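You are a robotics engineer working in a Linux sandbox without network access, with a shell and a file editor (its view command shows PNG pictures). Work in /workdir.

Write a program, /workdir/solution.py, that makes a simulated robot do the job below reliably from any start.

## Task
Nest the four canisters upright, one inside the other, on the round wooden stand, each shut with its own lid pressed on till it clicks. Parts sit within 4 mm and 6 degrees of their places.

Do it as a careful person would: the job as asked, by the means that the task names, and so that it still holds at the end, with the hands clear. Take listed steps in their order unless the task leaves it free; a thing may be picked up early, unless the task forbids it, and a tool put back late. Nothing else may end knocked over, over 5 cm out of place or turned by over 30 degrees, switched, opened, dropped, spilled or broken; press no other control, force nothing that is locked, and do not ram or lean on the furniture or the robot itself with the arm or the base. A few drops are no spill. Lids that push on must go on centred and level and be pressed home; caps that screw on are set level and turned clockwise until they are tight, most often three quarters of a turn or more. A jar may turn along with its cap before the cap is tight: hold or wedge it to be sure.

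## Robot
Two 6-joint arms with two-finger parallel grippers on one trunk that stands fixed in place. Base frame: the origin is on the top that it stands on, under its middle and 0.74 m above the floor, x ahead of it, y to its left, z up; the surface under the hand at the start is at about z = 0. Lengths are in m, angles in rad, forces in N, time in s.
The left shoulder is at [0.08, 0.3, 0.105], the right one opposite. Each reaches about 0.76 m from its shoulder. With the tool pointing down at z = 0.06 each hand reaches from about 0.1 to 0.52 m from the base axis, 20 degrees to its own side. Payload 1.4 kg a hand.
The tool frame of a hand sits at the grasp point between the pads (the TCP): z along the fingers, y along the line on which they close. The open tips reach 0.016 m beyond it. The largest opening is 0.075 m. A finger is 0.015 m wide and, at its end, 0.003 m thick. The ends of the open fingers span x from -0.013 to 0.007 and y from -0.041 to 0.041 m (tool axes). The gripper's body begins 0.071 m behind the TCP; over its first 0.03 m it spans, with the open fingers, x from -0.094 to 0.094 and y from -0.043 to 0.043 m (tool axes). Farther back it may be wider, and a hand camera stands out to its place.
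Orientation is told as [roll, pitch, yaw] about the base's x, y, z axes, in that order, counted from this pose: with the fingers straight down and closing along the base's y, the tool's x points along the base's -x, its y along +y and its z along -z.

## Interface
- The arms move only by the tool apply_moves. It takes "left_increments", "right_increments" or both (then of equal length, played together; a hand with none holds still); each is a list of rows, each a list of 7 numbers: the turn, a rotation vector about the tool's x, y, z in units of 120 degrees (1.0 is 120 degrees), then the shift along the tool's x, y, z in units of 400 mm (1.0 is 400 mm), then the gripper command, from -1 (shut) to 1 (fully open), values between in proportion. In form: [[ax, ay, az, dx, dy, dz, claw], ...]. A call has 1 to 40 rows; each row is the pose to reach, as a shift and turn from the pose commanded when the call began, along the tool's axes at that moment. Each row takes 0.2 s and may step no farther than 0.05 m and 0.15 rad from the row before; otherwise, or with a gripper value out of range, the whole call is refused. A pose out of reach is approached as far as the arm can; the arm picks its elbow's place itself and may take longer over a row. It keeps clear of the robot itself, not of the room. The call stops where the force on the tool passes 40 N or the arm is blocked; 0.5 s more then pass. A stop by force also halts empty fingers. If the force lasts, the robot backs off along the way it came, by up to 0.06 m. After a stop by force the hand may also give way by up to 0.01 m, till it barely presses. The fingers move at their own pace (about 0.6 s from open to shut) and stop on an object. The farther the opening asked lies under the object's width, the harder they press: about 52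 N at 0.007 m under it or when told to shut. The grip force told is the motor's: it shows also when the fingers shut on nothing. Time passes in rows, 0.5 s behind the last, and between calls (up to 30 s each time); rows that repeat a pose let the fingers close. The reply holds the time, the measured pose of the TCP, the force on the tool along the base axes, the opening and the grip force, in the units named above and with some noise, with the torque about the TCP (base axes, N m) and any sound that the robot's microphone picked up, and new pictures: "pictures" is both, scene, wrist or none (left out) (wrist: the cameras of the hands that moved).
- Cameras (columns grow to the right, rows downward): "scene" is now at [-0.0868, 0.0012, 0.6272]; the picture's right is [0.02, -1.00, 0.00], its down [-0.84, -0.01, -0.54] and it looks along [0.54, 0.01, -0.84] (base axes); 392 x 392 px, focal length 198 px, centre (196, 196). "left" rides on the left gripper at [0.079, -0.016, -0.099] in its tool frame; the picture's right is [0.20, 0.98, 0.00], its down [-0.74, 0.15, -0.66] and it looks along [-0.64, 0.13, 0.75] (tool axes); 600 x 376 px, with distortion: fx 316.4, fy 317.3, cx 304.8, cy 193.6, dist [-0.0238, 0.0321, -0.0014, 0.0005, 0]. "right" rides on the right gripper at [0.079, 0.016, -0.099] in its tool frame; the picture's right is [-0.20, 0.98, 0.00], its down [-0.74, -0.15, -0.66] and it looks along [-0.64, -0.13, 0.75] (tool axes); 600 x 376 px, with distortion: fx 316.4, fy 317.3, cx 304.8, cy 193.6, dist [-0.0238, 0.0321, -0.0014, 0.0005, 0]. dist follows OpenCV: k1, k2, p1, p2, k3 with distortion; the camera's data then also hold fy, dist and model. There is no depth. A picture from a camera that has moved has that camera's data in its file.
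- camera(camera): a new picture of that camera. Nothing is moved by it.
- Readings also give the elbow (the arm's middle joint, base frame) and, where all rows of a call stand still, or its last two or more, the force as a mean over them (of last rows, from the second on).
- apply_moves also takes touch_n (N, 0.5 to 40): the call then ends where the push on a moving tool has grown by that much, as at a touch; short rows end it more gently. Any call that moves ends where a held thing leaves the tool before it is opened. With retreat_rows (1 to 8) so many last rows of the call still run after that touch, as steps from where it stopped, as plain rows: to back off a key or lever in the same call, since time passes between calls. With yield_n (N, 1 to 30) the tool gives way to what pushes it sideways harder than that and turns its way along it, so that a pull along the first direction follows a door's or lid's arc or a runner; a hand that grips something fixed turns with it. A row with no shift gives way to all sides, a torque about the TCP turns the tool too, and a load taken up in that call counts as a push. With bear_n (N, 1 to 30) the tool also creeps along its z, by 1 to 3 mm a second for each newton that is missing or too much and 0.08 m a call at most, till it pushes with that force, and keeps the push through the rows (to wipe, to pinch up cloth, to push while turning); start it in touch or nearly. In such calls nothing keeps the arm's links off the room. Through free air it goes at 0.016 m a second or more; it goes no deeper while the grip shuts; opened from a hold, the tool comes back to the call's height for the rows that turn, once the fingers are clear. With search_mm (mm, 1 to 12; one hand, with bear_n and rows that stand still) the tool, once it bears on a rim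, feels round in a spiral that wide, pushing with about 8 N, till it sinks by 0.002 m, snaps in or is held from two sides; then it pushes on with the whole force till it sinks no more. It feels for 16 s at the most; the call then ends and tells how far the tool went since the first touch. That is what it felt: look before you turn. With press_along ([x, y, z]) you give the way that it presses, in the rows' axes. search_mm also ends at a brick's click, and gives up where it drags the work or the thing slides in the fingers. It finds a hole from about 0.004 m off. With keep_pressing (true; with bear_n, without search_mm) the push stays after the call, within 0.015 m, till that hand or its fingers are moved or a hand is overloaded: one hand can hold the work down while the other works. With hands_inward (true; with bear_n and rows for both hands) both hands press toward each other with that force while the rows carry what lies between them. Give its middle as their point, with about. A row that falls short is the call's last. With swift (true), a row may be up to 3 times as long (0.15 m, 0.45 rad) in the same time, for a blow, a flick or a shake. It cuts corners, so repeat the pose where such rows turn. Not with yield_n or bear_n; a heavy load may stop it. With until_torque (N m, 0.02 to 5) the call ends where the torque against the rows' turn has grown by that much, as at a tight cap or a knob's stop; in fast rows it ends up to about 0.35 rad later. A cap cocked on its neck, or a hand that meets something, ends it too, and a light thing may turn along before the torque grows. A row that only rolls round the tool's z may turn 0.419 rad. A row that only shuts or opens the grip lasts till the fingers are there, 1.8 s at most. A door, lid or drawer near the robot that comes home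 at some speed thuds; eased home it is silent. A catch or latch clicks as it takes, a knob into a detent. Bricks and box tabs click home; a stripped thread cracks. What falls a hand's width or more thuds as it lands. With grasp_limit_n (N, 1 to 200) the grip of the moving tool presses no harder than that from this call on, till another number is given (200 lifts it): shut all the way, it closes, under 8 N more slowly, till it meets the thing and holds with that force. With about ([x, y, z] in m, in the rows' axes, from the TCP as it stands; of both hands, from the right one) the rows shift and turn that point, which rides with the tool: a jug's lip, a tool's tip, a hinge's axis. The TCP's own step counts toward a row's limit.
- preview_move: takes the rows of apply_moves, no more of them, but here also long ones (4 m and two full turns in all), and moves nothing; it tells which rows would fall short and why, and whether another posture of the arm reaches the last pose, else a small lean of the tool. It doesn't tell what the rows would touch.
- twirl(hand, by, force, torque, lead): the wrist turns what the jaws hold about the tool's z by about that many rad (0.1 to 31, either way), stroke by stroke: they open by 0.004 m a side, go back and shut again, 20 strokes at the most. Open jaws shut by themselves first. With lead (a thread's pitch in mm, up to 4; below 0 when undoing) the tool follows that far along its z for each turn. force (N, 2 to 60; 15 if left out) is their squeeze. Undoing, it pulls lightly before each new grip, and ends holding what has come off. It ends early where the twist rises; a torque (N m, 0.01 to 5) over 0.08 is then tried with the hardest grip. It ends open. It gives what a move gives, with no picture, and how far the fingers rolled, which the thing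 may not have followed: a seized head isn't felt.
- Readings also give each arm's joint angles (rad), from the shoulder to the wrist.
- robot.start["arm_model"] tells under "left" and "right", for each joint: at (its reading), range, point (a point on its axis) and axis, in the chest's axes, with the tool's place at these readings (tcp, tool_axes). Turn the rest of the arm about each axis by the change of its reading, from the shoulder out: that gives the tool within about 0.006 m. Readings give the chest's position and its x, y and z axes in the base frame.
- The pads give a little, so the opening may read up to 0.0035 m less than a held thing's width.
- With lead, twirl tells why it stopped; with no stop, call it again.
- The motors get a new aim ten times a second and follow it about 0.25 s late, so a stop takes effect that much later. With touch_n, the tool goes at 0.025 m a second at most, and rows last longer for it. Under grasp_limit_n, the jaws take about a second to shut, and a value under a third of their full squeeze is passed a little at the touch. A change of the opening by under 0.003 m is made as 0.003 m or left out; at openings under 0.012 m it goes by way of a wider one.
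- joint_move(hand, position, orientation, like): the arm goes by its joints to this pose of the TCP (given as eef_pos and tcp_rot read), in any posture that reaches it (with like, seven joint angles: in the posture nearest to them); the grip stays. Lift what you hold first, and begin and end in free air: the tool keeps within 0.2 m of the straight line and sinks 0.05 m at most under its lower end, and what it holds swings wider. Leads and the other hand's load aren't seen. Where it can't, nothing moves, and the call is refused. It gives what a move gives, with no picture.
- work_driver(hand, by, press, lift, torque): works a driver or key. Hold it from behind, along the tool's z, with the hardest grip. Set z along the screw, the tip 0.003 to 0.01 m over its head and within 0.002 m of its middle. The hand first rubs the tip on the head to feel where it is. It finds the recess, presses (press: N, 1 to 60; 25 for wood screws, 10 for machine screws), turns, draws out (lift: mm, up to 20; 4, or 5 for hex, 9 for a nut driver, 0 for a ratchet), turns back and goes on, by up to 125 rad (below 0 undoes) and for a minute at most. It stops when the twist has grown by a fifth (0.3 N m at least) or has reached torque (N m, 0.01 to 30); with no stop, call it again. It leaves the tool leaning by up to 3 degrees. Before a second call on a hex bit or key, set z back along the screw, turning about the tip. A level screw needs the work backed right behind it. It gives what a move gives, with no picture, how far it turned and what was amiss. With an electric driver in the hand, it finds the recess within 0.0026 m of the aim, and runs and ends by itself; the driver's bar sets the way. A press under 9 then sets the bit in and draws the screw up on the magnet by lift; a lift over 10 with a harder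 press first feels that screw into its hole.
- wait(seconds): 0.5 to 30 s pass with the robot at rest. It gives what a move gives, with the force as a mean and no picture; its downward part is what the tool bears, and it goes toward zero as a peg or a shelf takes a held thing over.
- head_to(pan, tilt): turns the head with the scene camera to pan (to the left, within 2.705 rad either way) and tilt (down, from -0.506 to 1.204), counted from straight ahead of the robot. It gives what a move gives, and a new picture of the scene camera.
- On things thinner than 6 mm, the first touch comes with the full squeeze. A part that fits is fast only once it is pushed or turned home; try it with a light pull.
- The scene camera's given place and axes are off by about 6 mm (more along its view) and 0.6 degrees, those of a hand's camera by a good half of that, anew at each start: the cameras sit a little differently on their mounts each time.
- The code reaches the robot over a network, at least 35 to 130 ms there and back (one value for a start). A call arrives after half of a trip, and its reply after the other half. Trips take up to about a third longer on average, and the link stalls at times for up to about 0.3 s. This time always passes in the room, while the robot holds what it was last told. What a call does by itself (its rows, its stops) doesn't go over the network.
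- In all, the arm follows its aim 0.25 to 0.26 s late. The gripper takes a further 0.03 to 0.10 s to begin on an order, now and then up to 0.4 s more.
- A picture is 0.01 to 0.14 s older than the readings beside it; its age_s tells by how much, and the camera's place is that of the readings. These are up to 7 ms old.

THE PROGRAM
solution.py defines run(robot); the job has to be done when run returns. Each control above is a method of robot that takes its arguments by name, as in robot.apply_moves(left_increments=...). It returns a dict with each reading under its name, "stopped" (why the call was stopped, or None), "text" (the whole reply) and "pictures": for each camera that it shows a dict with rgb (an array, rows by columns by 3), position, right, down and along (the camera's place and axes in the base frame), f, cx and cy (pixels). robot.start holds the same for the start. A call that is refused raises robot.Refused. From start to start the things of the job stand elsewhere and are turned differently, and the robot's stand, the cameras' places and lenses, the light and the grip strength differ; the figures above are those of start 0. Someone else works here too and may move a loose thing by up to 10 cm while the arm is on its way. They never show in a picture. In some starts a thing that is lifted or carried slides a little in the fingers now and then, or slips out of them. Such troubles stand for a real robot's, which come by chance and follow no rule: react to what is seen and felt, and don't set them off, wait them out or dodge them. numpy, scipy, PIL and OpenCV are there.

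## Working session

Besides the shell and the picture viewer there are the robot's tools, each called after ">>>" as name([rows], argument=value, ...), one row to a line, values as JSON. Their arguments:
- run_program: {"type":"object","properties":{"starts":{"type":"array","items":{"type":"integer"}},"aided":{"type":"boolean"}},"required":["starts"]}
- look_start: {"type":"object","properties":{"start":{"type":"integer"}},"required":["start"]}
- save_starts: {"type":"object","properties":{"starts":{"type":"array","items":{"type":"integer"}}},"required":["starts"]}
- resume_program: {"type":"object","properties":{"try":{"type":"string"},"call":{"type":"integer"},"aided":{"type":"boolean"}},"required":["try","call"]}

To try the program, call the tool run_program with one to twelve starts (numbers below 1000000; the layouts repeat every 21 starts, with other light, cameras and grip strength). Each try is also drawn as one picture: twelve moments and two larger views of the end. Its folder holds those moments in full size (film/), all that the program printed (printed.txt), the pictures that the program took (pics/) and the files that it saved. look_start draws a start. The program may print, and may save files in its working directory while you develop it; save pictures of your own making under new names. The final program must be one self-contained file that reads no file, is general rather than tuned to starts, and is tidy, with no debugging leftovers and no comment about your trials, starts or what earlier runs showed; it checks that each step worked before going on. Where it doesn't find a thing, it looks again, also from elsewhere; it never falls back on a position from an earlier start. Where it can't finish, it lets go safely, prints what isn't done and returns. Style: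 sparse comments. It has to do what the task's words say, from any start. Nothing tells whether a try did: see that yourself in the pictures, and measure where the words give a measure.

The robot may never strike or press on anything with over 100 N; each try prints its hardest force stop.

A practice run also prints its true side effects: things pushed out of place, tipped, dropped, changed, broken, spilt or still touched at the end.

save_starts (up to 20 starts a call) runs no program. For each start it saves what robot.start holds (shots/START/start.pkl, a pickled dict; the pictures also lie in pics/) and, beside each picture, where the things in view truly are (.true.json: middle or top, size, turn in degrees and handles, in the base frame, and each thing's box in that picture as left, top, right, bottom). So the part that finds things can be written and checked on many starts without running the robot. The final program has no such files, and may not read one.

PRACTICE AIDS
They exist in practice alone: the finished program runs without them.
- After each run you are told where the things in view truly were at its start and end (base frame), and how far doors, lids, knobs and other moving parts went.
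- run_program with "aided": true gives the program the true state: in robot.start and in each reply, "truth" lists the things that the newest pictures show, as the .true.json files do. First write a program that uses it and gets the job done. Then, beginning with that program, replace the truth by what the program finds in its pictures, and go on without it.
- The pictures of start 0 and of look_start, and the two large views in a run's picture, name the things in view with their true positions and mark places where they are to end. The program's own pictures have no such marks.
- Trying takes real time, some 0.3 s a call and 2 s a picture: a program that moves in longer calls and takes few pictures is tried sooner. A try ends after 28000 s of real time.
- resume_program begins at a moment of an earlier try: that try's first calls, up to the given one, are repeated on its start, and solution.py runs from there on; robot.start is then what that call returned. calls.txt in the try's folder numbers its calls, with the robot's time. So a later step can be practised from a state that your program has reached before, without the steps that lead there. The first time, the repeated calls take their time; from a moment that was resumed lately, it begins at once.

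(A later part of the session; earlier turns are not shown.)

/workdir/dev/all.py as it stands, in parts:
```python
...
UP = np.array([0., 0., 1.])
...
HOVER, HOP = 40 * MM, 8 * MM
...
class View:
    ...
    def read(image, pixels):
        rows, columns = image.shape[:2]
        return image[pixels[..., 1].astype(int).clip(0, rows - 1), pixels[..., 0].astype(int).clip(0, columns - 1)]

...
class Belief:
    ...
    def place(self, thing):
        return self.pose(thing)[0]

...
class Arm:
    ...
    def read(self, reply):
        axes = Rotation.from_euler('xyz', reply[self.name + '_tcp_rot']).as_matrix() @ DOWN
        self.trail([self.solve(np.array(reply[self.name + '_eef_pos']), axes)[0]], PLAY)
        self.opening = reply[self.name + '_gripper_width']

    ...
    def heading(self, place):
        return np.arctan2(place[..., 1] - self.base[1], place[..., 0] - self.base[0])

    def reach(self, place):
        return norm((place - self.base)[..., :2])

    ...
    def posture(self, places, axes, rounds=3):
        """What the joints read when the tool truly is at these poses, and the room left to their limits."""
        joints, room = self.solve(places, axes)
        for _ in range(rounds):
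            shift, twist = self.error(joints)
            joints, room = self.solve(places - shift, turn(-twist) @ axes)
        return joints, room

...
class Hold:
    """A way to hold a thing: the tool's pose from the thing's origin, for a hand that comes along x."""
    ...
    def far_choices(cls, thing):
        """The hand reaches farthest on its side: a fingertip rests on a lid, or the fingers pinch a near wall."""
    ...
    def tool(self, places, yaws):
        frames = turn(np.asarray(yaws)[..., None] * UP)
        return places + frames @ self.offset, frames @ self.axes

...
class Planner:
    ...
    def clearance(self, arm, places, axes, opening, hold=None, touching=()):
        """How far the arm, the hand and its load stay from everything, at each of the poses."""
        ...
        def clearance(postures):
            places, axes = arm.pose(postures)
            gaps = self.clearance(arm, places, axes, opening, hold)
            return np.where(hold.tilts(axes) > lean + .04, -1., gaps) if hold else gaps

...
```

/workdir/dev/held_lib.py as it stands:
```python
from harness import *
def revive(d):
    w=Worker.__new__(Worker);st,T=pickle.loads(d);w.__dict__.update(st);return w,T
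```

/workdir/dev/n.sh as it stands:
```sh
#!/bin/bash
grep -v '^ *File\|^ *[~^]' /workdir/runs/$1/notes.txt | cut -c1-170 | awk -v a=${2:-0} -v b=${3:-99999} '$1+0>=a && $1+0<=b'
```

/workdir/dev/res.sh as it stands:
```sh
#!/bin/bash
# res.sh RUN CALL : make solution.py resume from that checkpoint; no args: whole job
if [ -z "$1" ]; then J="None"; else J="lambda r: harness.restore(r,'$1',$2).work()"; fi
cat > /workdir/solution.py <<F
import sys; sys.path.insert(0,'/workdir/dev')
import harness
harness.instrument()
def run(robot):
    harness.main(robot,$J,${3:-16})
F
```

```bash
cd /workdir/dev; cp ../solution.py ../solution_042.py; ./res.sh
```

```text
(no output)
```

>>> run_program(starts=[64,66,68,69,73,74,75,77,78,81,82,83], aided=true)

```text
start 64: the program ran to its end; ended at 1065 s after 499 calls; force stops 0; side effects: none; picture: runs/043_start64/film.png
truly, at the start (base frame, m): wooden stand middle [0.375, 0.25, 0.011], turned -90.0 degrees; flour canister middle [0.631, 0.381, 0.062], turned 173.0 degrees; sugar canister middle [0.55, -0.002, 0.048], turned -108.0 degrees; coffee canister middle [0.436, -0.195, 0.035], turned 82.0 degrees; tea canister middle [0.496, 0.644, 0.021], turned 105.0 degrees; large canister lid middle [0.332, 0.012, 0.014], turned 142.0 degrees; medium canister lid middle [0.402, 0.466, 0.014], turned -168.0 degrees; small canister lid middle [0.131, 0.531, 0.014], turned 36.0 degrees; tiny canister lid middle [0.259, -0.206, 0.014], turned -39.0 degrees
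truly, at the end (base frame, m): wooden stand middle [0.375, 0.25, 0.011], turned -90.0 degrees; flour canister middle [0.376, 0.251, 0.072], turned -180.0 degrees; large canister lid middle [0.376, 0.251, 0.139], turned -179.0 degrees
92 T grasp the coffee is not where it was; 175 => tea [ 0. -1. 4.] nudges 1; 267 => coffee [0. 1. 4.] nudges 0; 379 => flour [ 1. 1. 10.] nudges 0; 438 => sugar [1. 0. 4.] nudges 0; 476 => flour [ 1. 1. 10.] nudges 0; 478 calls 479 pics 124 real 1038 cpu 63

start 66: the program ran to its end; ended at 777 s after 391 calls; force stops 0; side effects: none; picture: runs/043_start66/film.png
truly, at the start (base frame, m): wooden stand middle [0.38, 0.248, 0.011], turned -90.0 degrees; flour canister middle [0.474, 0.466, 0.062], turned -89.0 degrees; sugar canister middle [0.618, 0.17, 0.048], turned -83.0 degrees; coffee canister middle [0.44, 0.011, 0.035], turned -105.0 degrees; tea canister middle [0.369, 0.613, 0.021], turned 52.0 degrees; large canister lid middle [0.26, 0.028, 0.014], turned -174.0 degrees; medium canister lid middle [0.286, 0.435, 0.014], turned -180.0 degrees; small canister lid middle [0.214, 0.598, 0.014], turned -42.0 degrees; tiny canister lid middle [0.414, -0.218, 0.014], turned 108.0 degrees
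truly, at the end (base frame, m): wooden stand middle [0.38, 0.248, 0.011], turned -90.0 degrees; flour canister middle [0.381, 0.248, 0.072], turned -119.0 degrees; large canister lid middle [0.381, 0.248, 0.139], turned -131.0 degrees
139 => tea [1. 0. 4.] nudges 0; 222 => coffee [0. 0. 4.] nudges 0; 285 => flour [ 1. 0. 10.] nudges 0; 330 => sugar [-2. 0. 4.] nudges 1; 369 => flour [ 1. 0. 10.] nudges 0; 370 calls 371 pics 100 real 822 cpu 53

start 68: the program ran to its end; ended at 899 s after 439 calls; force stops 0; side effects: none; picture: runs/043_start68/film.png
truly, at the start (base frame, m): wooden stand middle [0.459, -0.156, 0.011], turned 0.0 degrees; flour canister middle [0.314, -0.404, 0.062], turned -62.0 degrees; sugar canister middle [0.166, -0.075, 0.048], turned -144.0 degrees; coffee canister middle [0.389, 0.183, 0.035], turned 80.0 degrees; tea canister middle [0.396, -0.593, 0.021], turned 80.0 degrees; large canister lid middle [0.678, 0.001, 0.014], turned -76.0 degrees; medium canister lid middle [0.505, -0.335, 0.014], turned 0.0 degrees; small canister lid middle [0.559, -0.484, 0.014], turned -180.0 degrees; tiny canister lid middle [0.523, 0.171, 0.014], turned 23.0 degrees
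truly, at the end (base frame, m): wooden stand middle [0.459, -0.156, 0.011], turned 0.0 degrees; flour canister middle [0.459, -0.156, 0.072], turned -41.0 degrees; large canister lid middle [0.459, -0.156, 0.139], turned -132.0 degrees
132 => tea [1. 0. 4.] nudges 0; 225 => coffee [0. 0. 4.] nudges 0; 285 => flour [ 2. 0. 10.] nudges 0; 333 => sugar [-1. 1. 4.] nudges 1; 415 => flour [ 0. 0. 10.] nudges 0; 417 calls 418 pics 110 real 866 cpu 52

start 69: the program ran to its end; ended at 791 s after 391 calls; force stops 0; side effects: none; picture: runs/043_start69/film.png
truly, at the start (base frame, m): wooden stand middle [0.375, -0.2, 0.011], turned 90.0 degrees; flour canister middle [0.279, -0.415, 0.062], turned 7.0 degrees; sugar canister middle [0.162, -0.113, 0.048], turned 99.0 degrees; coffee canister middle [0.288, 0.109, 0.035], turned 146.0 degrees; tea canister middle [0.305, -0.642, 0.021], turned 61.0 degrees; large canister lid middle [0.458, 0.003, 0.014], turned 1.0 degrees; medium canister lid middle [0.458, -0.393, 0.014], turned 6.0 degrees; small canister lid middle [0.517, -0.552, 0.014], turned 21.0 degrees; tiny canister lid middle [0.463, 0.183, 0.014], turned -123.0 degrees
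truly, at the end (base frame, m): wooden stand middle [0.375, -0.2, 0.011], turned 90.0 degrees; flour canister middle [0.377, -0.201, 0.072], turned 51.0 degrees; sugar canister middle [0.376, -0.2, 0.062], turned 96.0 degrees; large canister lid middle [0.377, -0.201, 0.139], turned -18.0 degrees; medium canister lid middle [0.376, -0.2, 0.116], turned 96.0 degrees; small canister lid middle [0.376, -0.199, 0.093], turned 71.0 degrees
154 => tea [-1. 2. 4.] nudges 1; 236 => coffee [ 0. -1. 4.] nudges 0; 299 => flour [ 1. -1. 10.] nudges 0; 327 => sugar [0. 1. 4.] nudges 0; 367 => flour [ 2. -1. 10.] nudges 0; 368 calls 369 pics 94 real 805 cpu 49

start 73: the program ran to its end; ended at 764 s after 379 calls; force stops 0; side effects: none; picture: runs/043_start73/film.png
truly, at the start (base frame, m): wooden stand middle [0.425, -0.25, 0.011], turned 90.0 degrees; flour canister middle [0.203, -0.42, 0.062], turned -9.0 degrees; sugar canister middle [0.242, -0.125, 0.048], turned 91.0 degrees; coffee canister middle [0.341, 0.131, 0.035], turned -128.0 degrees; tea canister middle [0.29, -0.576, 0.021], turned -149.0 degrees; large canister lid middle [0.559, -0.025, 0.014], turned 22.0 degrees; medium canister lid middle [0.551, -0.439, 0.014], turned -4.0 degrees; small canister lid middle [0.656, -0.59, 0.014], turned 8.0 degrees; tiny canister lid middle [0.49, 0.209, 0.014], turned -16.0 degrees
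truly, at the end (base frame, m): wooden stand middle [0.425, -0.25, 0.011], turned 90.0 degrees; flour canister middle [0.426, -0.249, 0.072], turned 40.0 degrees; sugar canister middle [0.425, -0.25, 0.062], turned 54.0 degrees; coffee canister middle [0.426, -0.25, 0.052], turned -177.0 degrees; large canister lid middle [0.426, -0.249, 0.139], turned -1.0 degrees; medium canister lid middle [0.425, -0.25, 0.116], turned 0.0 degrees; small canister lid middle [0.426, -0.25, 0.093], turned 45.0 degrees; tiny canister lid middle [0.425, -0.249, 0.07], turned -85.0 degrees
134 => tea [0. 0. 4.] nudges 0; 224 => coffee [0. 1. 4.] nudges 0; 289 => flour [ 1. -1. 10.] nudges 0; 315 => sugar [-1. 0. 4.] nudges 0; 355 => flour [ 1. 1. 10.] nudges 0; 356 calls 357 pics 95 real 790 cpu 49

start 74: the program ran to its end; ended at 145 s after 48 calls; force stops 0; side effects: none; picture: runs/043_start74/film.png
truly, at the start (base frame, m): wooden stand middle [0.424, -0.213, 0.011], turned -137.0 degrees; flour canister middle [0.312, -0.459, 0.062], turned -140.0 degrees; sugar canister middle [0.212, -0.166, 0.048], turned 138.0 degrees; coffee canister middle [0.152, 0.002, 0.035], turned 163.0 degrees; tea canister middle [0.741, -0.571, 0.021], turned -26.0 degrees; large canister lid middle [0.354, 0.055, 0.014], turned 15.0 degrees; medium canister lid middle [0.541, -0.408, 0.014], turned -42.0 degrees; small canister lid middle [0.745, -0.333, 0.014], turned 166.0 degrees; tiny canister lid middle [0.088, 0.117, 0.014], turned 87.0 degrees
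truly, at the end (base frame, m): wooden stand middle [0.424, -0.213, 0.011], turned -137.0 degrees; flour canister middle [0.312, -0.459, 0.062], turned -140.0 degrees; sugar canister middle [0.212, -0.166, 0.048], turned 138.0 degrees; coffee canister middle [0.152, 0.002, 0.035], turned 163.0 degrees; large canister lid middle [0.354, 0.055, 0.014], turned 15.0 degrees; medium canister lid middle [0.541, -0.408, 0.014], turned -42.0 degrees; small canister lid middle [0.745, -0.333, 0.014], turned 166.0 degrees; tiny canister lid middle [0.088, 0.117, 0.014], turned 87.0 degrees
Not done: the tiny lid is not known to sit right on or in the tea canister.
Not done: the tea canister is not known to sit right on or in the coffee canister.
Not done: the small lid is not known to sit right on or in the coffee canister.
Not done: the coffee canister is not known to sit right on or in the sugar canister.
Not done: the medium lid is not known to sit right on or in the sugar canister.
Not done: the flour canister is not known to sit right on or in the stand.
Not done: the sugar canister is not known to sit right on or in the flour canister.
Not done: the large lid is not known to sit right on or in the flour canister.
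Last trouble: no way to bring the tiny lid to the tea canister
47 T advance no way to bring the tiny lid to the tea; 48 calls 49 pics 20 real 441 cpu 277

start 75: the program ran to its end; ended at 880 s after 440 calls; force stops 0; side effects: none; picture: runs/043_start75/film.png
truly, at the start (base frame, m): wooden stand middle [0.281, -0.272, 0.011], turned 180.0 degrees; flour canister middle [0.567, -0.092, 0.062], turned -121.0 degrees; sugar canister middle [0.582, -0.431, 0.048], turned 53.0 degrees; coffee canister middle [0.481, -0.617, 0.035], turned -100.0 degrees; tea canister middle [0.448, 0.109, 0.021], turned -139.0 degrees; large canister lid middle [0.223, -0.534, 0.014], turned -159.0 degrees; medium canister lid middle [0.155, -0.055, 0.014], turned -26.0 degrees; small canister lid middle [0.185, 0.135, 0.014], turned 54.0 degrees; tiny canister lid middle [0.173, -0.746, 0.014], turned -122.0 degrees
truly, at the end (base frame, m): wooden stand middle [0.281, -0.272, 0.011], turned 180.0 degrees; flour canister middle [0.279, -0.271, 0.072], turned -158.0 degrees; large canister lid middle [0.279, -0.271, 0.139], turned -97.0 degrees
51 T grasp the tiny lid is not where it was; 198 => tea [-2. 0. 4.] nudges 1; 286 => coffee [0. 1. 4.] nudges 0; 348 => flour [-2. 1. 10.] nudges 0; 375 => sugar [2. 1. 4.] nudges 0; 415 => flour [-2. 1. 10.] nudges 0; 417 calls 418 pics 121 real 895 cpu 58

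start 77: the program ran to its end; ended at 1059 s after 509 calls; force stops 1, the hardest at 41 N; side effects: none; picture: runs/043_start77/film.png
truly, at the start (base frame, m): wooden stand middle [0.407, -0.159, 0.011], turned 135.0 degrees; flour canister middle [0.418, -0.505, 0.062], turned -138.0 degrees; sugar canister middle [0.243, -0.307, 0.048], turned -24.0 degrees; coffee canister middle [0.168, -0.107, 0.035], turned -57.0 degrees; large canister lid middle [0.341, 0.085, 0.014], turned 51.0 degrees; medium canister lid middle [0.612, -0.241, 0.014], turned 58.0 degrees; small canister lid middle [0.825, -0.394, 0.014], turned -131.0 degrees; tiny canister lid middle [0.195, 0.181, 0.014], turned 39.0 degrees
truly, at the end (base frame, m): wooden stand middle [0.407, -0.159, 0.011], turned 135.0 degrees; flour canister middle [0.408, -0.159, 0.072], turned -69.0 degrees; sugar canister middle [0.408, -0.159, 0.062], turned -22.0 degrees; large canister lid middle [0.408, -0.159, 0.139], turned 19.0 degrees; small canister lid middle [0.407, -0.157, 0.093], turned -146.0 degrees
147 => tea [ 0. -1. 4.] nudges 0; 228 ! stopped in row 7 (right hand): the force on the tool passed its limit at 41 N (the readings are from aft; 228 T drag stopped in row 7 (right hand): the force on the tool passed its limit at 41 N (the readings are fro; 335 => coffee [-2. -1. 4.] nudges 0; 380 => MOVED flour 0.57/-1.00 err 34; 410 => flour [ 1. 0. 10.] nudges 0; 438 => sugar [0. 0. 4.] nudges 0; 477 => flour [ 1. 0. 10.] nudges 0; 479 calls 480 pics 125 real 1007 cpu 70

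start 78: the program ran to its end; ended at 852 s after 398 calls; force stops 0; side effects: none; picture: runs/043_start78/film.png
truly, at the start (base frame, m): wooden stand middle [0.325, -0.2, 0.011], turned -90.0 degrees; flour canister middle [0.543, 0.043, 0.062], turned -24.0 degrees; sugar canister middle [0.515, -0.189, 0.048], turned -10.0 degrees; coffee canister middle [0.178, -0.622, 0.035], turned 26.0 degrees; tea canister middle [0.406, 0.267, 0.021], turned 127.0 degrees; large canister lid middle [0.222, -0.445, 0.014], turned -175.0 degrees; medium canister lid middle [0.171, 0.032, 0.014], turned -17.0 degrees; small canister lid middle [0.189, 0.206, 0.014], turned 144.0 degrees; tiny canister lid middle [0.407, -0.445, 0.014], turned -100.0 degrees
truly, at the end (base frame, m): wooden stand middle [0.325, -0.2, 0.011], turned -90.0 degrees; flour canister middle [0.324, -0.201, 0.072], turned -56.0 degrees; large canister lid middle [0.324, -0.201, 0.139], turned -109.0 degrees
136 => tea [0. 0. 4.] nudges 0; 228 => coffee [ 1. -1. 10.] tilt 1 nudges 0; 288 T deliver the hand is held up; 310 => flour [-2. -1. 10.] nudges 0; 337 => sugar [1. 1. 4.] nudges 0; 374 => flour [-1. -1. 10.] nudges 0; 376 calls 377 pics 98 real 857 cpu 49

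start 81: the program ran to its end; ended at 881 s after 431 calls; force stops 0; side effects: none; picture: runs/043_start81/film.png
truly, at the start (base frame, m): wooden stand middle [0.4, -0.353, 0.011], turned -86.0 degrees; flour canister middle [0.522, -0.143, 0.062], turned -97.0 degrees; sugar canister middle [0.647, -0.445, 0.048], turned -5.0 degrees; coffee canister middle [0.465, -0.558, 0.035], turned -50.0 degrees; tea canister middle [0.461, 0.02, 0.021], turned 167.0 degrees; large canister lid middle [0.264, -0.568, 0.014], turned 174.0 degrees; medium canister lid middle [0.257, -0.158, 0.014], turned -175.0 degrees; small canister lid middle [0.321, 0.005, 0.014], turned -118.0 degrees; tiny canister lid middle [0.235, -0.722, 0.014], turned -73.0 degrees
truly, at the end (base frame, m): wooden stand middle [0.4, -0.353, 0.011], turned -86.0 degrees; flour canister middle [0.401, -0.353, 0.072], turned -86.0 degrees; sugar canister middle [0.4, -0.354, 0.062], turned -24.0 degrees; coffee canister middle [0.4, -0.355, 0.052], turned -27.0 degrees; large canister lid middle [0.401, -0.353, 0.139], turned -143.0 degrees; medium canister lid middle [0.4, -0.354, 0.116], turned 141.0 degrees; small canister lid middle [0.4, -0.355, 0.093], turned -175.0 degrees
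66 T deliver the hand is held up; 67 T deliver no room to put the tiny lid down; 82 T grasp the tiny lid is not where it was; 159 => tea [1. 0. 4.] nudges 0; 258 => coffee [1. 0. 4.] nudges 0; 323 => flour [ 1. 0. 10.] nudges 0; 367 => sugar [-1. -2. 4.] nudges 1; 409 => flour [ 1. 0. 10.] nudges 0; 410 calls 411 pics 108 real 886 cpu 53

start 82: the program ran to its end; ended at 750 s after 397 calls; force stops 0; side effects: none; picture: runs/043_start82/film.png
truly, at the start (base frame, m): wooden stand middle [0.325, -0.2, 0.011], turned -90.0 degrees; flour canister middle [0.624, -0.075, 0.062], turned 157.0 degrees; sugar canister middle [0.54, -0.267, 0.048], turned -88.0 degrees; coffee canister middle [0.417, -0.475, 0.035], turned -174.0 degrees; tea canister middle [0.361, 0.243, 0.021], turned -132.0 degrees; large canister lid middle [0.237, -0.417, 0.014], turned -8.0 degrees; medium canister lid middle [0.19, -0.001, 0.014], turned -179.0 degrees; small canister lid middle [0.201, 0.165, 0.014], turned 172.0 degrees; tiny canister lid middle [0.2, -0.639, 0.014], turned -173.0 degrees
truly, at the end (base frame, m): wooden stand middle [0.325, -0.2, 0.011], turned -90.0 degrees; flour canister middle [0.326, -0.201, 0.072], turned 176.0 degrees; sugar canister middle [0.326, -0.2, 0.062], turned -71.0 degrees; coffee canister middle [0.326, -0.198, 0.052], turned -126.0 degrees; tea canister middle [0.326, -0.199, 0.043], turned 166.0 degrees; large canister lid middle [0.326, -0.201, 0.139], turned 46.0 degrees
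132 => tea [-1. -1. 4.] nudges 0; 216 => coffee [0. 1. 4.] nudges 1; 307 => flour [ 1. -1. 10.] nudges 0; 334 => sugar [0. 1. 4.] nudges 0; 373 => flour [ 1. -1. 10.] nudges 0; 375 calls 376 pics 100 real 778 cpu 49

start 83: the program ran to its end; ended at 966 s after 439 calls; force stops 0; side effects: none; picture: runs/043_start83/film.png
truly, at the start (base frame, m): wooden stand middle [0.371, 0.264, 0.011], turned -96.0 degrees; flour canister middle [0.465, 0.515, 0.062], turned -8.0 degrees; sugar canister middle [0.63, 0.122, 0.048], turned -23.0 degrees; coffee canister middle [0.471, -0.173, 0.035], turned 135.0 degrees; tea canister middle [0.381, 0.66, 0.021], turned 150.0 degrees; large canister lid middle [0.385, 0.042, 0.014], turned 169.0 degrees; medium canister lid middle [0.205, 0.507, 0.014], turned -106.0 degrees; small canister lid middle [0.205, 0.674, 0.014], turned 120.0 degrees; tiny canister lid middle [0.166, -0.105, 0.014], turned 12.0 degrees
truly, at the end (base frame, m): wooden stand middle [0.371, 0.264, 0.011], turned -96.0 degrees; flour canister middle [0.373, 0.264, 0.072], turned -41.0 degrees; large canister lid middle [0.373, 0.264, 0.139], turned -159.0 degrees
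142 => tea [0. 0. 4.] nudges 0; 231 => coffee [ 0. -1. 4.] nudges 0; 323 => flour [ 2. 0. 10.] nudges 0; 375 => sugar [0. 0. 4.] nudges 0; 414 => flour [ 2. 0. 10.] nudges 0; 415 calls 416 pics 109 real 920 cpu 55
```

```bash
cd /workdir/dev; cat why.py | head -40; python - <<'E'
from harness import *
from held_lib import revive
for run,ck in (('043_start74',47),('033_start11',None)):
    import glob
    f=sorted(glob.glob(f'/workdir/runs/{run}/ck_*.pkl'),key=lambda s:int(s.split('_')[-1][:-4]))[0]
    w,T=revive(open(f,'rb').read());B=w.belief;arm=w.arms[1]
    print(f,{n[:3]:(B.place(t)[:2]*1e3-np.array(T[n]['centre'][:2])*1e3).round().tolist() for n,t in w.things.items()})
    tea=w.things['tea canister'];pl=B.place(tea);print('reach',arm.reach(pl)*1e3)
    for hold in Hold.far_choices(tea):
        yaw=arm.heading(pl);p,a=hold.tool(np.array([pl+HOVER/2*UP,pl]),np.full(2,yaw));print('%.2f'%hold.pitch,arm.posture(p,a,1)[1].round(3).tolist(),w.planner.clearance(arm,p,a,hold.opening,hold,(tea,)).round(3).tolist(),end='; ')
    print()
E
./n.sh 033_start11 47 110 | grep -v "see\|park\|stays" | cut -c1-100
```

```text
from harness import *
w=Worker.__new__(Worker);w.__dict__.update(pickle.load(open('/tmp/stuck%s.pkl'%sys.argv[1],'rb')) if len(sys.argv)<3 else pickle.load(open('/workdir/runs/%s/ck_%s.pkl'%tuple(sys.argv[1:]),'rb'))[0])
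P=w.planner;thing,seat=w.undone()[0];B=w.belief
print(thing.name,seat.name,[(t.name[:3],(B.place(t)[:2]).round(2).tolist()) for t in B.present])
def detail(arm,hold,place,rise,touching,force=0):
    turns = np.array([0, -.35, .35, -.7, .7, -1.05, 1.05, -1.4, 1.4]);heights = np.linspace(0, rise, 4)
    places, axes = hold.tool(place + np.tile(heights, len(turns))[:, None] * UP,arm.heading(place) + turns.repeat(len(heights)))
    room=arm.posture(places, axes, 1)[1].reshape(9,-1).min(1);g=P.clearance(arm, places, axes, hold.opening, hold, touching).reshape(9,-1).min(1)
    return ' '.join('%d'%(x*1e3) if r>.05 else '.' for x,r in zip(g,room))
for arm in w.arms:
    print(arm.name,'reach %.2f %.2f'%(arm.reach(B.place(thing)),arm.reach(B.place(seat))))
    for h in Hold.choices(thing): print('  %.2f'%h.pitch,'pick',detail(arm,h,B.place(thing),*P.lift(thing)),'| put',detail(arm,h,*P.goal(thing,seat)))
print(P.assess(thing,[seat])[0])
for m,near in ((thing,B.place(seat)),(seat,B.place(thing))):
    print(m.name,[(s[:2].round(2).tolist(),P.imagine(m,s,thing,[seat])) for s in P.spots(m,near)])
print('route from now',[(a.name,a.state(*a.pose()).round(2).tolist(),P.clearance(a,*a.pose(a.joints[None]),45*MM)) for a in w.arms])
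/workdir/runs/043_start74/ck_47.pkl {'sta': [7.0, -6.0], 'flo': [6.0, -8.0], 'sug': [8.0, -2.0], 'cof': [9.0, -0.0], 'tea': [19.0, -16.0], 'lar': [10.0, -3.0], 'med': [8.0, -10.0], 'sma': [10.0, -10.0], 'tin': [10.0, 3.0]}
reach 756.4856107744318
0.70 [-0.21, -0.187] [-0.005, -0.014]; 0.70 [-0.234, -0.211] [-0.005, -0.014]; 0.75 [-0.155, -0.133] [-0.008, -0.018]; 0.75 [-0.178, -0.156] [-0.008, -0.018]; 0.80 [-0.102, -0.082] [-0.012, -0.021]; 0.80 [-0.125, -0.104] [-0.012, -0.022]; 0.85 [-0.051, -0.033] [-0.016, -0.026]; 0.85 [-0.073, -0.054] [-0.016, -0.026]; 0.90 [-0.03, 0.014] [-0.021, -0.031]; 0.90 [-0.03, -0.03] [-0.021, -0.031]; 0.95 [0.042, 0.057] [-0.012, -0.006]; 0.95 [0.023, 0.039] [-0.012, -0.006]; 1.00 [0.085, 0.097] [0.014, 0.005]; 1.00 [0.067, 0.08] [0.01, -0.001]; 1.05 [0.124, 0.134] [0.017, 0.004]; 1.05 [0.107, 0.119] [0.011, -0.001]; 1.10 [0.16, 0.168] [0.016, 0.0]; 1.10 [0.145, 0.154] [0.008, -0.004]; 1.15 [0.193, 0.198] [0.012, -0.004]; 1.15 [0.179, 0.186] [0.001, -0.011]; 1.20 [0.222, 0.224] [0.007, -0.009]; 1.20 [0.21, 0.214] [-0.007, -0.019]; 
/workdir/runs/033_start11/ck_47.pkl {'sta': [-4.0, -2.0], 'flo': [-6.0, -2.0], 'sug': [-4.0, -1.0], 'cof': [-3.0, -2.0], 'tea': [-4.0, -5.0], 'lar': [-2.0, -2.0], 'med': [-5.0, -3.0], 'sma': [-3.0, -4.0], 'tin': [-2.0, -1.0]}
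reach 731.103038626519
0.70 [-0.133, -0.11] [-0.002, -0.012]; 0.70 [-0.144, -0.121] [-0.003, -0.012]; 0.75 [-0.078, -0.056] [-0.006, -0.015]; 0.75 [-0.089, -0.067] [-0.006, -0.015]; 0.80 [-0.03, -0.03] [-0.01, -0.006]; 0.80 [-0.036, -0.03] [-0.01, -0.006]; 0.85 [0.023, 0.041] [0.026, 0.018]; 0.85 [0.013, 0.031] [0.019, 0.018]; 0.90 [0.07, 0.086] [0.035, 0.015]; 0.90 [0.06, 0.076] [0.033, 0.015]; 0.95 [0.114, 0.128] [0.032, 0.012]; 0.95 [0.105, 0.12] [0.032, 0.012]; 1.00 [0.156, 0.168] [0.028, 0.008]; 1.00 [0.147, 0.16] [0.028, 0.008]; 1.05 [0.194, 0.204] [0.024, 0.004]; 1.05 [0.187, 0.197] [0.024, 0.004]; 1.10 [0.23, 0.237] [0.02, 0.0]; 1.10 [0.224, 0.231] [0.018, 0.0]; 1.15 [0.263, 0.267] [0.016, -0.004]; 1.15 [0.257, 0.262] [0.01, -0.004]; 1.20 [0.292, 0.293] [0.011, -0.009]; 1.20 [0.287, 0.289] [0.001, -0.013]; 
 47 advance tiny lid tea
 48 pick right medium lid p0.33 y-0 -0.229
 63     held [  4.4  -0.  -29.5  -0.1  -0. ] planned [  3.9   0.  -31.9] w 22.8 lag [ 2.   6.5 -5.8 
 63 deliver right [ 500. -520.    0.]
 70     let go 
 72 advance tiny lid tea
 73 fetch right tea p0.90 y0 -0.386 [ 582.5 -341.9    0. ]
 81    TROUBLE in grasp the hand is held up
 82 advance tiny lid tea
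 83 fetch right tea p0.90 y0 -0.386 [ 560.7 -430.2    0. ]
100 unload right
100 deliver right [ 460. -380.    0.]
105     let go 
107 advance tiny lid tea
108 pick right tiny lid p0.60 y-0 2.905
```

```bash
cd /workdir/dev; wc -l src/*.py; cat src/p3.py
```

```text
  549 src/p1.py
  228 src/p2.py
  315 src/p3.py
  611 src/p4.py
 1703 total
def distance(points, place, radius, top):
    """How far the points are from an upright cylinder."""
    aside, above = np.hypot(points[..., 0] - place[0], points[..., 1] - place[1]) - radius, points[..., 2] - top
    return np.where((aside > 0) & (above > 0), np.hypot(aside, above), np.maximum(aside, above))


class Hold:
    """A way to hold a thing: the tool's pose from the thing's origin, for a hand that comes along x."""

    def __init__(self, thing, offset, axes, opening, width, tips=False):
        self.thing, self.offset, self.axes = thing, offset, axes
        self.opening, self.width, self.tips = opening, width, tips
        self.pitch = np.arccos(-axes[2, 2].clip(-1, 1))

    @classmethod
    def choices(cls, thing):
        """Lids and shut canisters are held by the knob, narrow canisters across, wide ones by the rim."""
        for pitch in (.05, .2, .33, .46, .6, .74, .86):
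            axes = turn([0, -pitch, 0]) @ DOWN
            tip = axes @ [(-.5 + 5 * pitch) * MM, 0, FINGER[0, 0]]
            lowest = (axes @ [FINGER[0, 1], 0, FINGER[0, 0]])[2]
            if thing.has_knob:
                yield cls(thing, np.r_[-tip[:2], thing.lid_z + SKIRT + 3.5 * MM - lowest], axes, 45 * MM, 2 * KNOB_R)
            elif 2 * thing.radius < FULL_OPENING - 10 * MM:
                yield cls(thing, np.r_[-tip[:2], thing.height - 24 * MM - lowest], axes, FULL_OPENING, 2 * thing.radius)
            else:
                for side in (-1, 1):
                    wall = np.array([0, side * (thing.radius - WALL / 2), thing.height - 11 * MM])
                    yield cls(thing, wall - axes @ [-3 * MM, 0, 5 * MM], axes, 30 * MM, WALL + 2 * MM)

    @classmethod
    def far_choices(cls, thing):
        """The hand reaches farthest on its side: a fingertip rests on a lid, or the fingers pinch a near wall."""
        for pitch, side in product(np.arange(.7, 1.21, .05), (-1, 1)):
            lean, sin, cos = turn([0, -pitch, 0]), np.sin(pitch), np.cos(pitch)
            axes = lean @ DOWN @ turn(side * np.pi / 2 * UP)
            if thing.is_lid:
                tip = lean @ [-FINGER[0, 3], 0, -FINGER[0, 0]]
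                yield cls(thing, [-.66 * thing.radius, 0, SKIRT] - tip, axes, 0., 0.)
            elif not thing.lid:
                z = PINCHED * thing.height * cos
                opening = ((thing.height - z) * sin + 5 * MM) / (1 - sin ** 2 / 2)
                tips = [-thing.radius - 2 * MM + cos * opening / 2, 0, z]
                yield cls(thing, tips - FINGER[0, 0] * axes[:, 2], axes, opening, WALL + 2 * MM, True)

    def tool(self, places, yaws):
        frames = turn(np.asarray(yaws)[..., None] * UP)
        return places + frames @ self.offset, frames @ self.axes

    def origins(self, places, axes):
        return places - axes @ (self.axes.T @ self.offset)

    def tilts(self, axes):
        return np.arccos((axes[..., 2, :] @ self.axes[2]).clip(-1, 1))


class Planner:
    """Finds holds, stances, ways, free spots and the next move."""

    def __init__(self, belief, arms):
        self.belief, self.arms = belief, arms
        self.table, self.steepest = None, 1.

    def obstacles(self, arm):
        """Upright cylinders: the thing, its place, radius and top, and the margin for doubt."""
        yield None, np.zeros(3), 50 * MM, 1., 0.
        yield None, arm.base * [1, -1, 1], 120 * MM, 1., 0.
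        for thing in self.belief.standing():
            place, doubt = self.belief.place(thing), 0. if thing.confirmed else 20 * MM
            if thing.has_knob:
                yield thing, place, KNOB_R + doubt, place[2] + thing.top, doubt / 4
            yield thing, place, thing.width + doubt, place[2] + thing.top - 16 * MM * thing.has_knob, doubt / 4

    @staticmethod
    def from_body(arm, places, axes):
        """How far the hand stays from the zones round the robot's body, which it refuses to enter."""
        middles, radii = arm.hand(30 * MM)
        hand = places[:, None] + middles @ axes.swapaxes(1, 2)
        return (np.minimum(distance(hand, arm.base, 70 * MM, .16), distance(hand, 0 * UP, 60 * MM, 1.)) - radii).min(1)

    def clearance(self, arm, places, axes, opening, hold=None, touching=()):
        """How far the arm, the hand and its load stay from everything, at each of the poses."""
        middles, radii = arm.hand(opening)
        hand = places[:, None] + middles @ axes.swapaxes(1, 2)
        links, link_radii = arm.links(arm.solve(places, axes)[0])
        points, radii = np.hstack([hand, links]), np.r_[radii, link_radii]
        nearest = [(hand[..., 2] - radii[:len(middles)]).min(1) + 10 * MM, self.from_body(arm, places, axes)]
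        if hold:
            origins, width = hold.origins(places, axes), hold.thing.width
            origins[:, 2] -= width * hold.tilts(axes)
            nearest += [distance(origins, arm.base, 55 * MM + width, 1.), origins[:, 2] + 5 * MM + bool(touching)]
        for thing, place, radius, top, doubt in self.obstacles(arm):
            if hold and thing is hold.thing and thing not in touching:
                continue
            counted = radii > 0 if thing in touching else radii >= 0
            nearest.append((distance(points[:, counted], place, radius, top) - radii[counted]).min(1) - doubt)
            if hold and thing not in touching:
                nearest.append(distance(origins, place, radius + width, top) - doubt + 7 * MM * bool(touching))
        return np.min(nearest, 0)

    def stance(self, arm, hold, place, rise, touching, force=0., care=1.):
        """The best yaw for going straight up or down at the place, and its merit; None if there is none."""
        turns = np.array([0, -.35, .35, -.7, .7, -1.05, 1.05, -1.4, 1.4])
        heights = np.linspace(0, rise, 4)
        places, axes = hold.tool(place + np.tile(heights, len(turns))[:, None] * UP,
                                 arm.heading(place) + turns.repeat(len(heights)))
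        joints, room = arm.posture(places, axes, 1)
        pressed = (joints + arm.give(joints, -force * UP))[::len(heights)]
        room = np.minimum(room.reshape(len(turns), -1).min(1), leeway(pressed))
        if room.max() < .05 * care:
            return None
        gaps = self.clearance(arm, places, axes, hold.opening, hold, touching).reshape(len(turns), -1).min(1)
        gaps = np.minimum(gaps, self.from_body(arm, *arm.skeleton(pressed)[2]))
        merit = np.minimum(gaps, ROOMY) / ROOMY - .25 * abs(turns) + 2 * np.minimum(room, .12)
        merit[(gaps < TIGHT * care) | (room < .05 * care)] = -np.inf
        return (arm.heading(place) + turns[merit.argmax()], merit.max()) if merit.max() > -np.inf else None

    def waypoints(self, arm, start, goal, lean, count):
        """Random postures over the start, over the goal and in between."""
        random = self.belief.random
        first, last = (arm.state(*arm.pose(posture)) for posture in (start, goal))
        low, high = sorted([first[2], last[2]])
        parts = random.uniform(-.5, 1.5, count).clip(0, 1)
        states = first + parts[:, None] * (last - first)
        states[:, :4] += random.normal(size=(count, 4)) * [.25, .1, 0, .4] * random.random((count, 1))
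        states[::2, 1] += (parts * (1 - parts) * random.uniform(-1, 1, count))[::2]
        states[:, 2] = random.uniform(low, max(high, .27), count)
        states[::3, 2] = high
        states[:, 4] += lean * random.random(count) ** 2
        postures, room = arm.posture(*arm.poses(states), 1)
        return postures[room > .03]

    @staticmethod
    def cheapest(postures, least, clearance, neighbours):
        """The best way from the first posture to the last: its postures' numbers and its legs' clearances."""
        lengths = norm((postures[:, None] - postures) * LEVERS)
        linked = lengths.argsort(1).argsort(1) <= neighbours * np.r_[3, np.ones(len(postures) - 2), 3][:, None]
        costs, checked = csr_matrix((linked | linked.T) * (lengths + .03)), {}
        for _ in range(400):
            totals, following = dijkstra(costs, indices=len(postures) - 1, return_predecessors=True)
            if totals[0] > 50:
                break
            nodes = [0]
            while following[nodes[-1]] >= 0:
                nodes.append(following[nodes[-1]])
            legs = list(zip(nodes, nodes[1:]))
            if all(leg in checked for leg in legs):
                return nodes, [checked[leg] for leg in legs]
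            for a, b in set(legs) - set(checked):
                gaps = clearance(np.linspace(postures[a], postures[b], int(lengths[a, b] / (15 * MM)) + 3))
                checked[a, b] = checked[b, a] = gaps.min()
                cramped = lengths[a, b] * 6 * np.maximum(1 - gaps / ROOMY, 0).mean()
                costs[a, b] = costs[b, a] = costs[a, b] + (cramped if gaps.min() > min(least[[a, b]]) else 100)
        return None

    def route(self, arm, start, goal, opening, hold=None, cares=(2., 1.)):
        """A way between two postures, as a list of legs (posture, clearance); None if there is none."""
        lean = .8 if not hold else .11 if hold.thing.is_full else .3

        def clearance(postures):
            places, axes = arm.pose(postures)
            gaps = self.clearance(arm, places, axes, opening, hold)
            return np.where(hold.tilts(axes) > lean + .04, -1., gaps) if hold else gaps

        for care in cares:
            postures = np.vstack([start, self.waypoints(arm, start, goal, lean, 150 if care > 1 else 2000), goal])
            gaps = clearance(postures)
            keep = np.r_[True, gaps[1:-1] > TIGHT * care + 3 * MM, True]
            postures, least = postures[keep], np.minimum(gaps[keep] - MM, TIGHT * care)
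            way = self.cheapest(postures, least, clearance, 12)
            if way:
                postures = postures[way[0]]
                nodes, gaps = self.cheapest(postures, least[way[0]], clearance, len(postures))
                return list(zip(postures[nodes[1:]], gaps))
        return None

    def goal(self, thing, seat):
        """Where the thing belongs on its seat, how high it has to hover over that, and what it may touch."""
        if not isinstance(seat, Thing):
            return seat, HOVER, (thing,)
        depth = OVERLAP if thing.is_lid else seat.height - (RECESS_Z if seat.is_stand else FLOOR)
        below = [other for other in self.belief.standing() if other.seat is seat] + seat.stack
        place = self.belief.place(seat) + (seat.height - depth) * UP
        if not thing.is_lid:  # The seat may be a little off on its own seat, so the difference is split.
            place[:2] = np.mean([self.belief.place(each)[:2] for each in seat.stack], 0)
        return place, depth + 22 * MM, (thing, *below)

    def delivery(self, arm, hold, seat, care=1.):
        """The stance in which the held thing can be put on its seat, which may be a spot on the table."""
        if isinstance(seat, Thing) and hold.pitch > self.steepest:
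            return None
        force = 28. * (hold.thing.is_lid and isinstance(seat, Thing))
        return self.stance(arm, hold, *self.goal(hold.thing, seat), force, care)

    def lift(self, thing):
        """How high the thing is lifted, and what the fingers may come close to."""
        return self.goal(thing, thing.seat)[1:] if thing.seat else (HOVER, (thing,))

    def nudge(self, thing):
        """The best arm, hold and yaw for shifting the thing within its seat."""
        options = [(arm, hold, self.stance(arm, hold, self.belief.place(thing), HOVER, self.lift(thing)[1], care=.5))
                   for arm in self.arms for hold in Hold.choices(thing)]
        options = [option for option in options if option[2]]
        if not options:
            raise Trouble(f'no way to centre the {thing.name}')
        arm, hold, (yaw, _) = max(options, key=lambda option: option[2][1] - 1.2 * option[1].pitch)
        return arm, hold, yaw

    def drag(self, thing):
        """The best move that draws a far thing nearer; None if there is none."""
        place, best = self.belief.place(thing), (30 * MM, None)
        for arm, hold, aside in product(self.arms, Hold.far_choices(thing), (0, -.3, .3, -.6, .6)):
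            if thing.seat or not .56 < arm.reach(place) < .87:
                continue
            yaw, lengths = arm.heading(place), np.arange(0, .125 if thing.is_lid else .3, 10 * MM)
            path = np.vstack([place + HOVER / 2 * UP, place - ring(lengths, 0, yaw + aside + 0 * lengths)])
            places, axes = hold.tool(path, np.full(len(path), yaw))
            gaps = self.clearance(arm, places, axes, hold.opening, hold, (thing,))
            usable = (arm.posture(places, axes, 1)[1] > .03) & (gaps > TIGHT + 2 * MM) & (arm.reach(path) > .5)
            count = np.cumprod(usable).sum()
            if count > 2 and (thing.is_lid or arm.reach(path[count - 1]) < .55):
                gain = arm.reach(place) - arm.reach(path[count - 1])
                merit = gain + 3 * (min(gaps[:count].min(), ROOMY) - TIGHT) - .05 * (hold.pitch - .7)
                best = (merit, (arm, hold, yaw, path[count - 1])) if merit > best[0] else best
        return best[1]

    def assess(self, thing, seats, care=1.):
        """How nearly the thing can be brought to one of the seats, and the move that does it, if there is one."""
        place, (rise, touching) = self.belief.place(thing), self.lift(thing)
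        holds = list(Hold.choices(thing))
        picks = {(arm, hold): self.stance(arm, hold, place, rise, touching, 0., care)
                 for arm in self.arms for hold in holds}
        level = 0
        for seat in seats:
            ends = {(arm, hold): self.delivery(arm, hold, seat, care) for arm, hold in picks}
            for arm in self.arms:
                level = max(level, any(picks[arm, hold] for hold in holds) + any(ends[arm, hold] for hold in holds))
            options = [(arm, hold) for arm, hold in picks if picks[arm, hold] and ends[arm, hold]]
            options.sort(key=lambda option: 1.2 * option[1].pitch - picks[option][1] - ends[option][1])
            for arm, hold in options[:4]:
                level = 3
                goal, hover, _ = self.goal(thing, seat)
                places = np.array([place + rise * UP, goal + hover * UP])
                start, end = arm.posture(*hold.tool(places, [picks[arm, hold][0], ends[arm, hold][0]]))[0]
                if (self.route(arm, start, end, hold.opening, hold)
                        and self.route(arm, arm.joints, start, hold.opening)):
                    return 5, (arm, hold, picks[arm, hold][0], seat)
        move = None if any(picks.values()) else self.drag(thing)
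        return (4, move) if move else (level + .5 * any(picks.values()), None)

    def spots(self, thing, near):
        """Free spots on the table for the thing, best first; they suit the arm that is nearest to a place."""
        places = np.mgrid[0:.7:.02, -.9:.9:.02, 0:1].reshape(3, -1).T
        arm, other = sorted(self.arms, key=lambda arm: arm.reach(near))
        inside = -(places[:, :2] @ self.table[:, :2].T + self.table[:, 2]).max(1) - .6 * thing.width
        gaps = np.min([norm((places - place)[:, :2]) - radius - thing.width - .25 * min(top, .14)
                       for each, place, radius, top, _ in self.obstacles(arm) if each is not thing], 0)
        away = norm(places - self.belief.place(thing))
        merit = np.minimum(gaps, 50 * MM) - .5 * np.maximum(abs(arm.reach(places) - .35) - .05, 0) - .04 * away
        nearest = np.minimum(arm.reach(places), other.reach(places))
        usable = (inside > 0) & (gaps > 0) & (nearest > .24) & (nearest < .56) & (away > 40 * MM * (not thing.holder))
        chosen = []
        for place in places[usable][np.argsort(-merit[usable])]:
            if len(chosen) < 14 and all(norm(place - spot) > 70 * MM for spot in chosen):
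                chosen.append(place)
        return chosen

    def imagine(self, mover, spot, thing, seats):
        """How nearly the thing could be brought to a seat if the mover stood at the spot."""
        kept = self.belief.mean.copy()
        self.belief.mean[mover.slot][:2] = spot[:2]
        level = self.assess(thing, seats, 1.3)[0]
        self.belief.mean = kept
        return level

    def next_move(self, thing, seats, spared=()):
        """The move (arm, hold, yaw, seat) that brings the thing to a seat, or else one that helps toward that."""
        level, move = self.assess(thing, seats)
        if move or len(spared) > 2:
            return move
        ends = [self.belief.place(thing), self.goal(thing, seats[0])[0]]
        standing = self.belief.standing(*spared)
        bases = [other.seat for other in standing]
        parties = [other for other in standing if other is thing or other is seats[0]]
        others = sorted(set(standing) - set(parties),
                        key=lambda other: norm(ends - self.belief.place(other)).min() - other.width - other.top)
        best = level, None
        for mover in parties + others:
            if mover.is_stand or mover in bases or (mover.seat and mover is not thing):
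                continue
            if mover not in parties and self.imagine(mover, np.full(2, 9.), thing, seats) <= best[0]:
                continue
            levels = []
            for spot in self.spots(mover, ends[mover is thing]):
                levels.append((self.imagine(mover, spot, thing, seats), spot))
                if sum(reached == 5 for reached, _ in levels) > 2:
                    break
            top = max((reached for reached, _ in levels), default=0)
            if top > best[0]:
                move = self.next_move(mover, [spot for reached, spot in levels if reached == top], (*spared, thing))
                best = (top, move) if move else best
            if best[0] == 5:
                break
        return best[1]

    def plan(self, thing, seat):
        """The next move. A hand that leans less works more exactly, so things are moved nearer if that allows it."""
        for self.steepest in (.62, .76, .9):
            move = self.next_move(thing, [seat])
            if move:
                break
        self.steepest = 1.
        return move
```

```bash
cd /workdir/dev; cat why.py; cat mk.sh; cat res.sh; cat n.sh; ls ../runs | tail -30
```

```text
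from harness import *
w=Worker.__new__(Worker);w.__dict__.update(pickle.load(open('/tmp/stuck%s.pkl'%sys.argv[1],'rb')) if len(sys.argv)<3 else pickle.load(open('/workdir/runs/%s/ck_%s.pkl'%tuple(sys.argv[1:]),'rb'))[0])
P=w.planner;thing,seat=w.undone()[0];B=w.belief
print(thing.name,seat.name,[(t.name[:3],(B.place(t)[:2]).round(2).tolist()) for t in B.present])
def detail(arm,hold,place,rise,touching,force=0):
    turns = np.array([0, -.35, .35, -.7, .7, -1.05, 1.05, -1.4, 1.4]);heights = np.linspace(0, rise, 4)
    places, axes = hold.tool(place + np.tile(heights, len(turns))[:, None] * UP,arm.heading(place) + turns.repeat(len(heights)))
    room=arm.posture(places, axes, 1)[1].reshape(9,-1).min(1);g=P.clearance(arm, places, axes, hold.opening, hold, touching).reshape(9,-1).min(1)
    return ' '.join('%d'%(x*1e3) if r>.05 else '.' for x,r in zip(g,room))
for arm in w.arms:
    print(arm.name,'reach %.2f %.2f'%(arm.reach(B.place(thing)),arm.reach(B.place(seat))))
    for h in Hold.choices(thing): print('  %.2f'%h.pitch,'pick',detail(arm,h,B.place(thing),*P.lift(thing)),'| put',detail(arm,h,*P.goal(thing,seat)))
print(P.assess(thing,[seat])[0])
for m,near in ((thing,B.place(seat)),(seat,B.place(thing))):
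    print(m.name,[(s[:2].round(2).tolist(),P.imagine(m,s,thing,[seat])) for s in P.spots(m,near)])
print('route from now',[(a.name,a.state(*a.pose()).round(2).tolist(),P.clearance(a,*a.pose(a.joints[None]),45*MM)) for a in w.arms])
#!/bin/bash
# usage: mk.sh starts...
export OMP_NUM_THREADS=1 OPENBLAS_NUM_THREADS=1
python -c "import harness"
printf '%s\n' "$@" | xargs -P2 -I{} timeout 500 python mock.py {} 2>&1 | sort -n | cut -c1-420
#!/bin/bash
# res.sh RUN CALL : make solution.py resume from that checkpoint; no args: whole job
if [ -z "$1" ]; then J="None"; else J="lambda r: harness.restore(r,'$1',$2).work()"; fi
cat > /workdir/solution.py <<F
import sys; sys.path.insert(0,'/workdir/dev')
import harness
harness.instrument()
def run(robot):
    harness.main(robot,$J,${3:-16})
F
#!/bin/bash
grep -v '^ *File\|^ *[~^]' /workdir/runs/$1/notes.txt | cut -c1-170 | awk -v a=${2:-0} -v b=${3:-99999} '$1+0>=a && $1+0<=b'
034_start8
034_start9
035_start42
035_start44
035_start46
035_start49
035_start55
035_start59
035_start8
035_start9
036_start42
037_start42
038_start42
039_start42
040_start42
041_start42
042_start100
042_start101
043_start64
043_start66
043_start68
043_start69
043_start73
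043_start74
043_start75
043_start77
043_start78
043_start81
043_start82
043_start83
```

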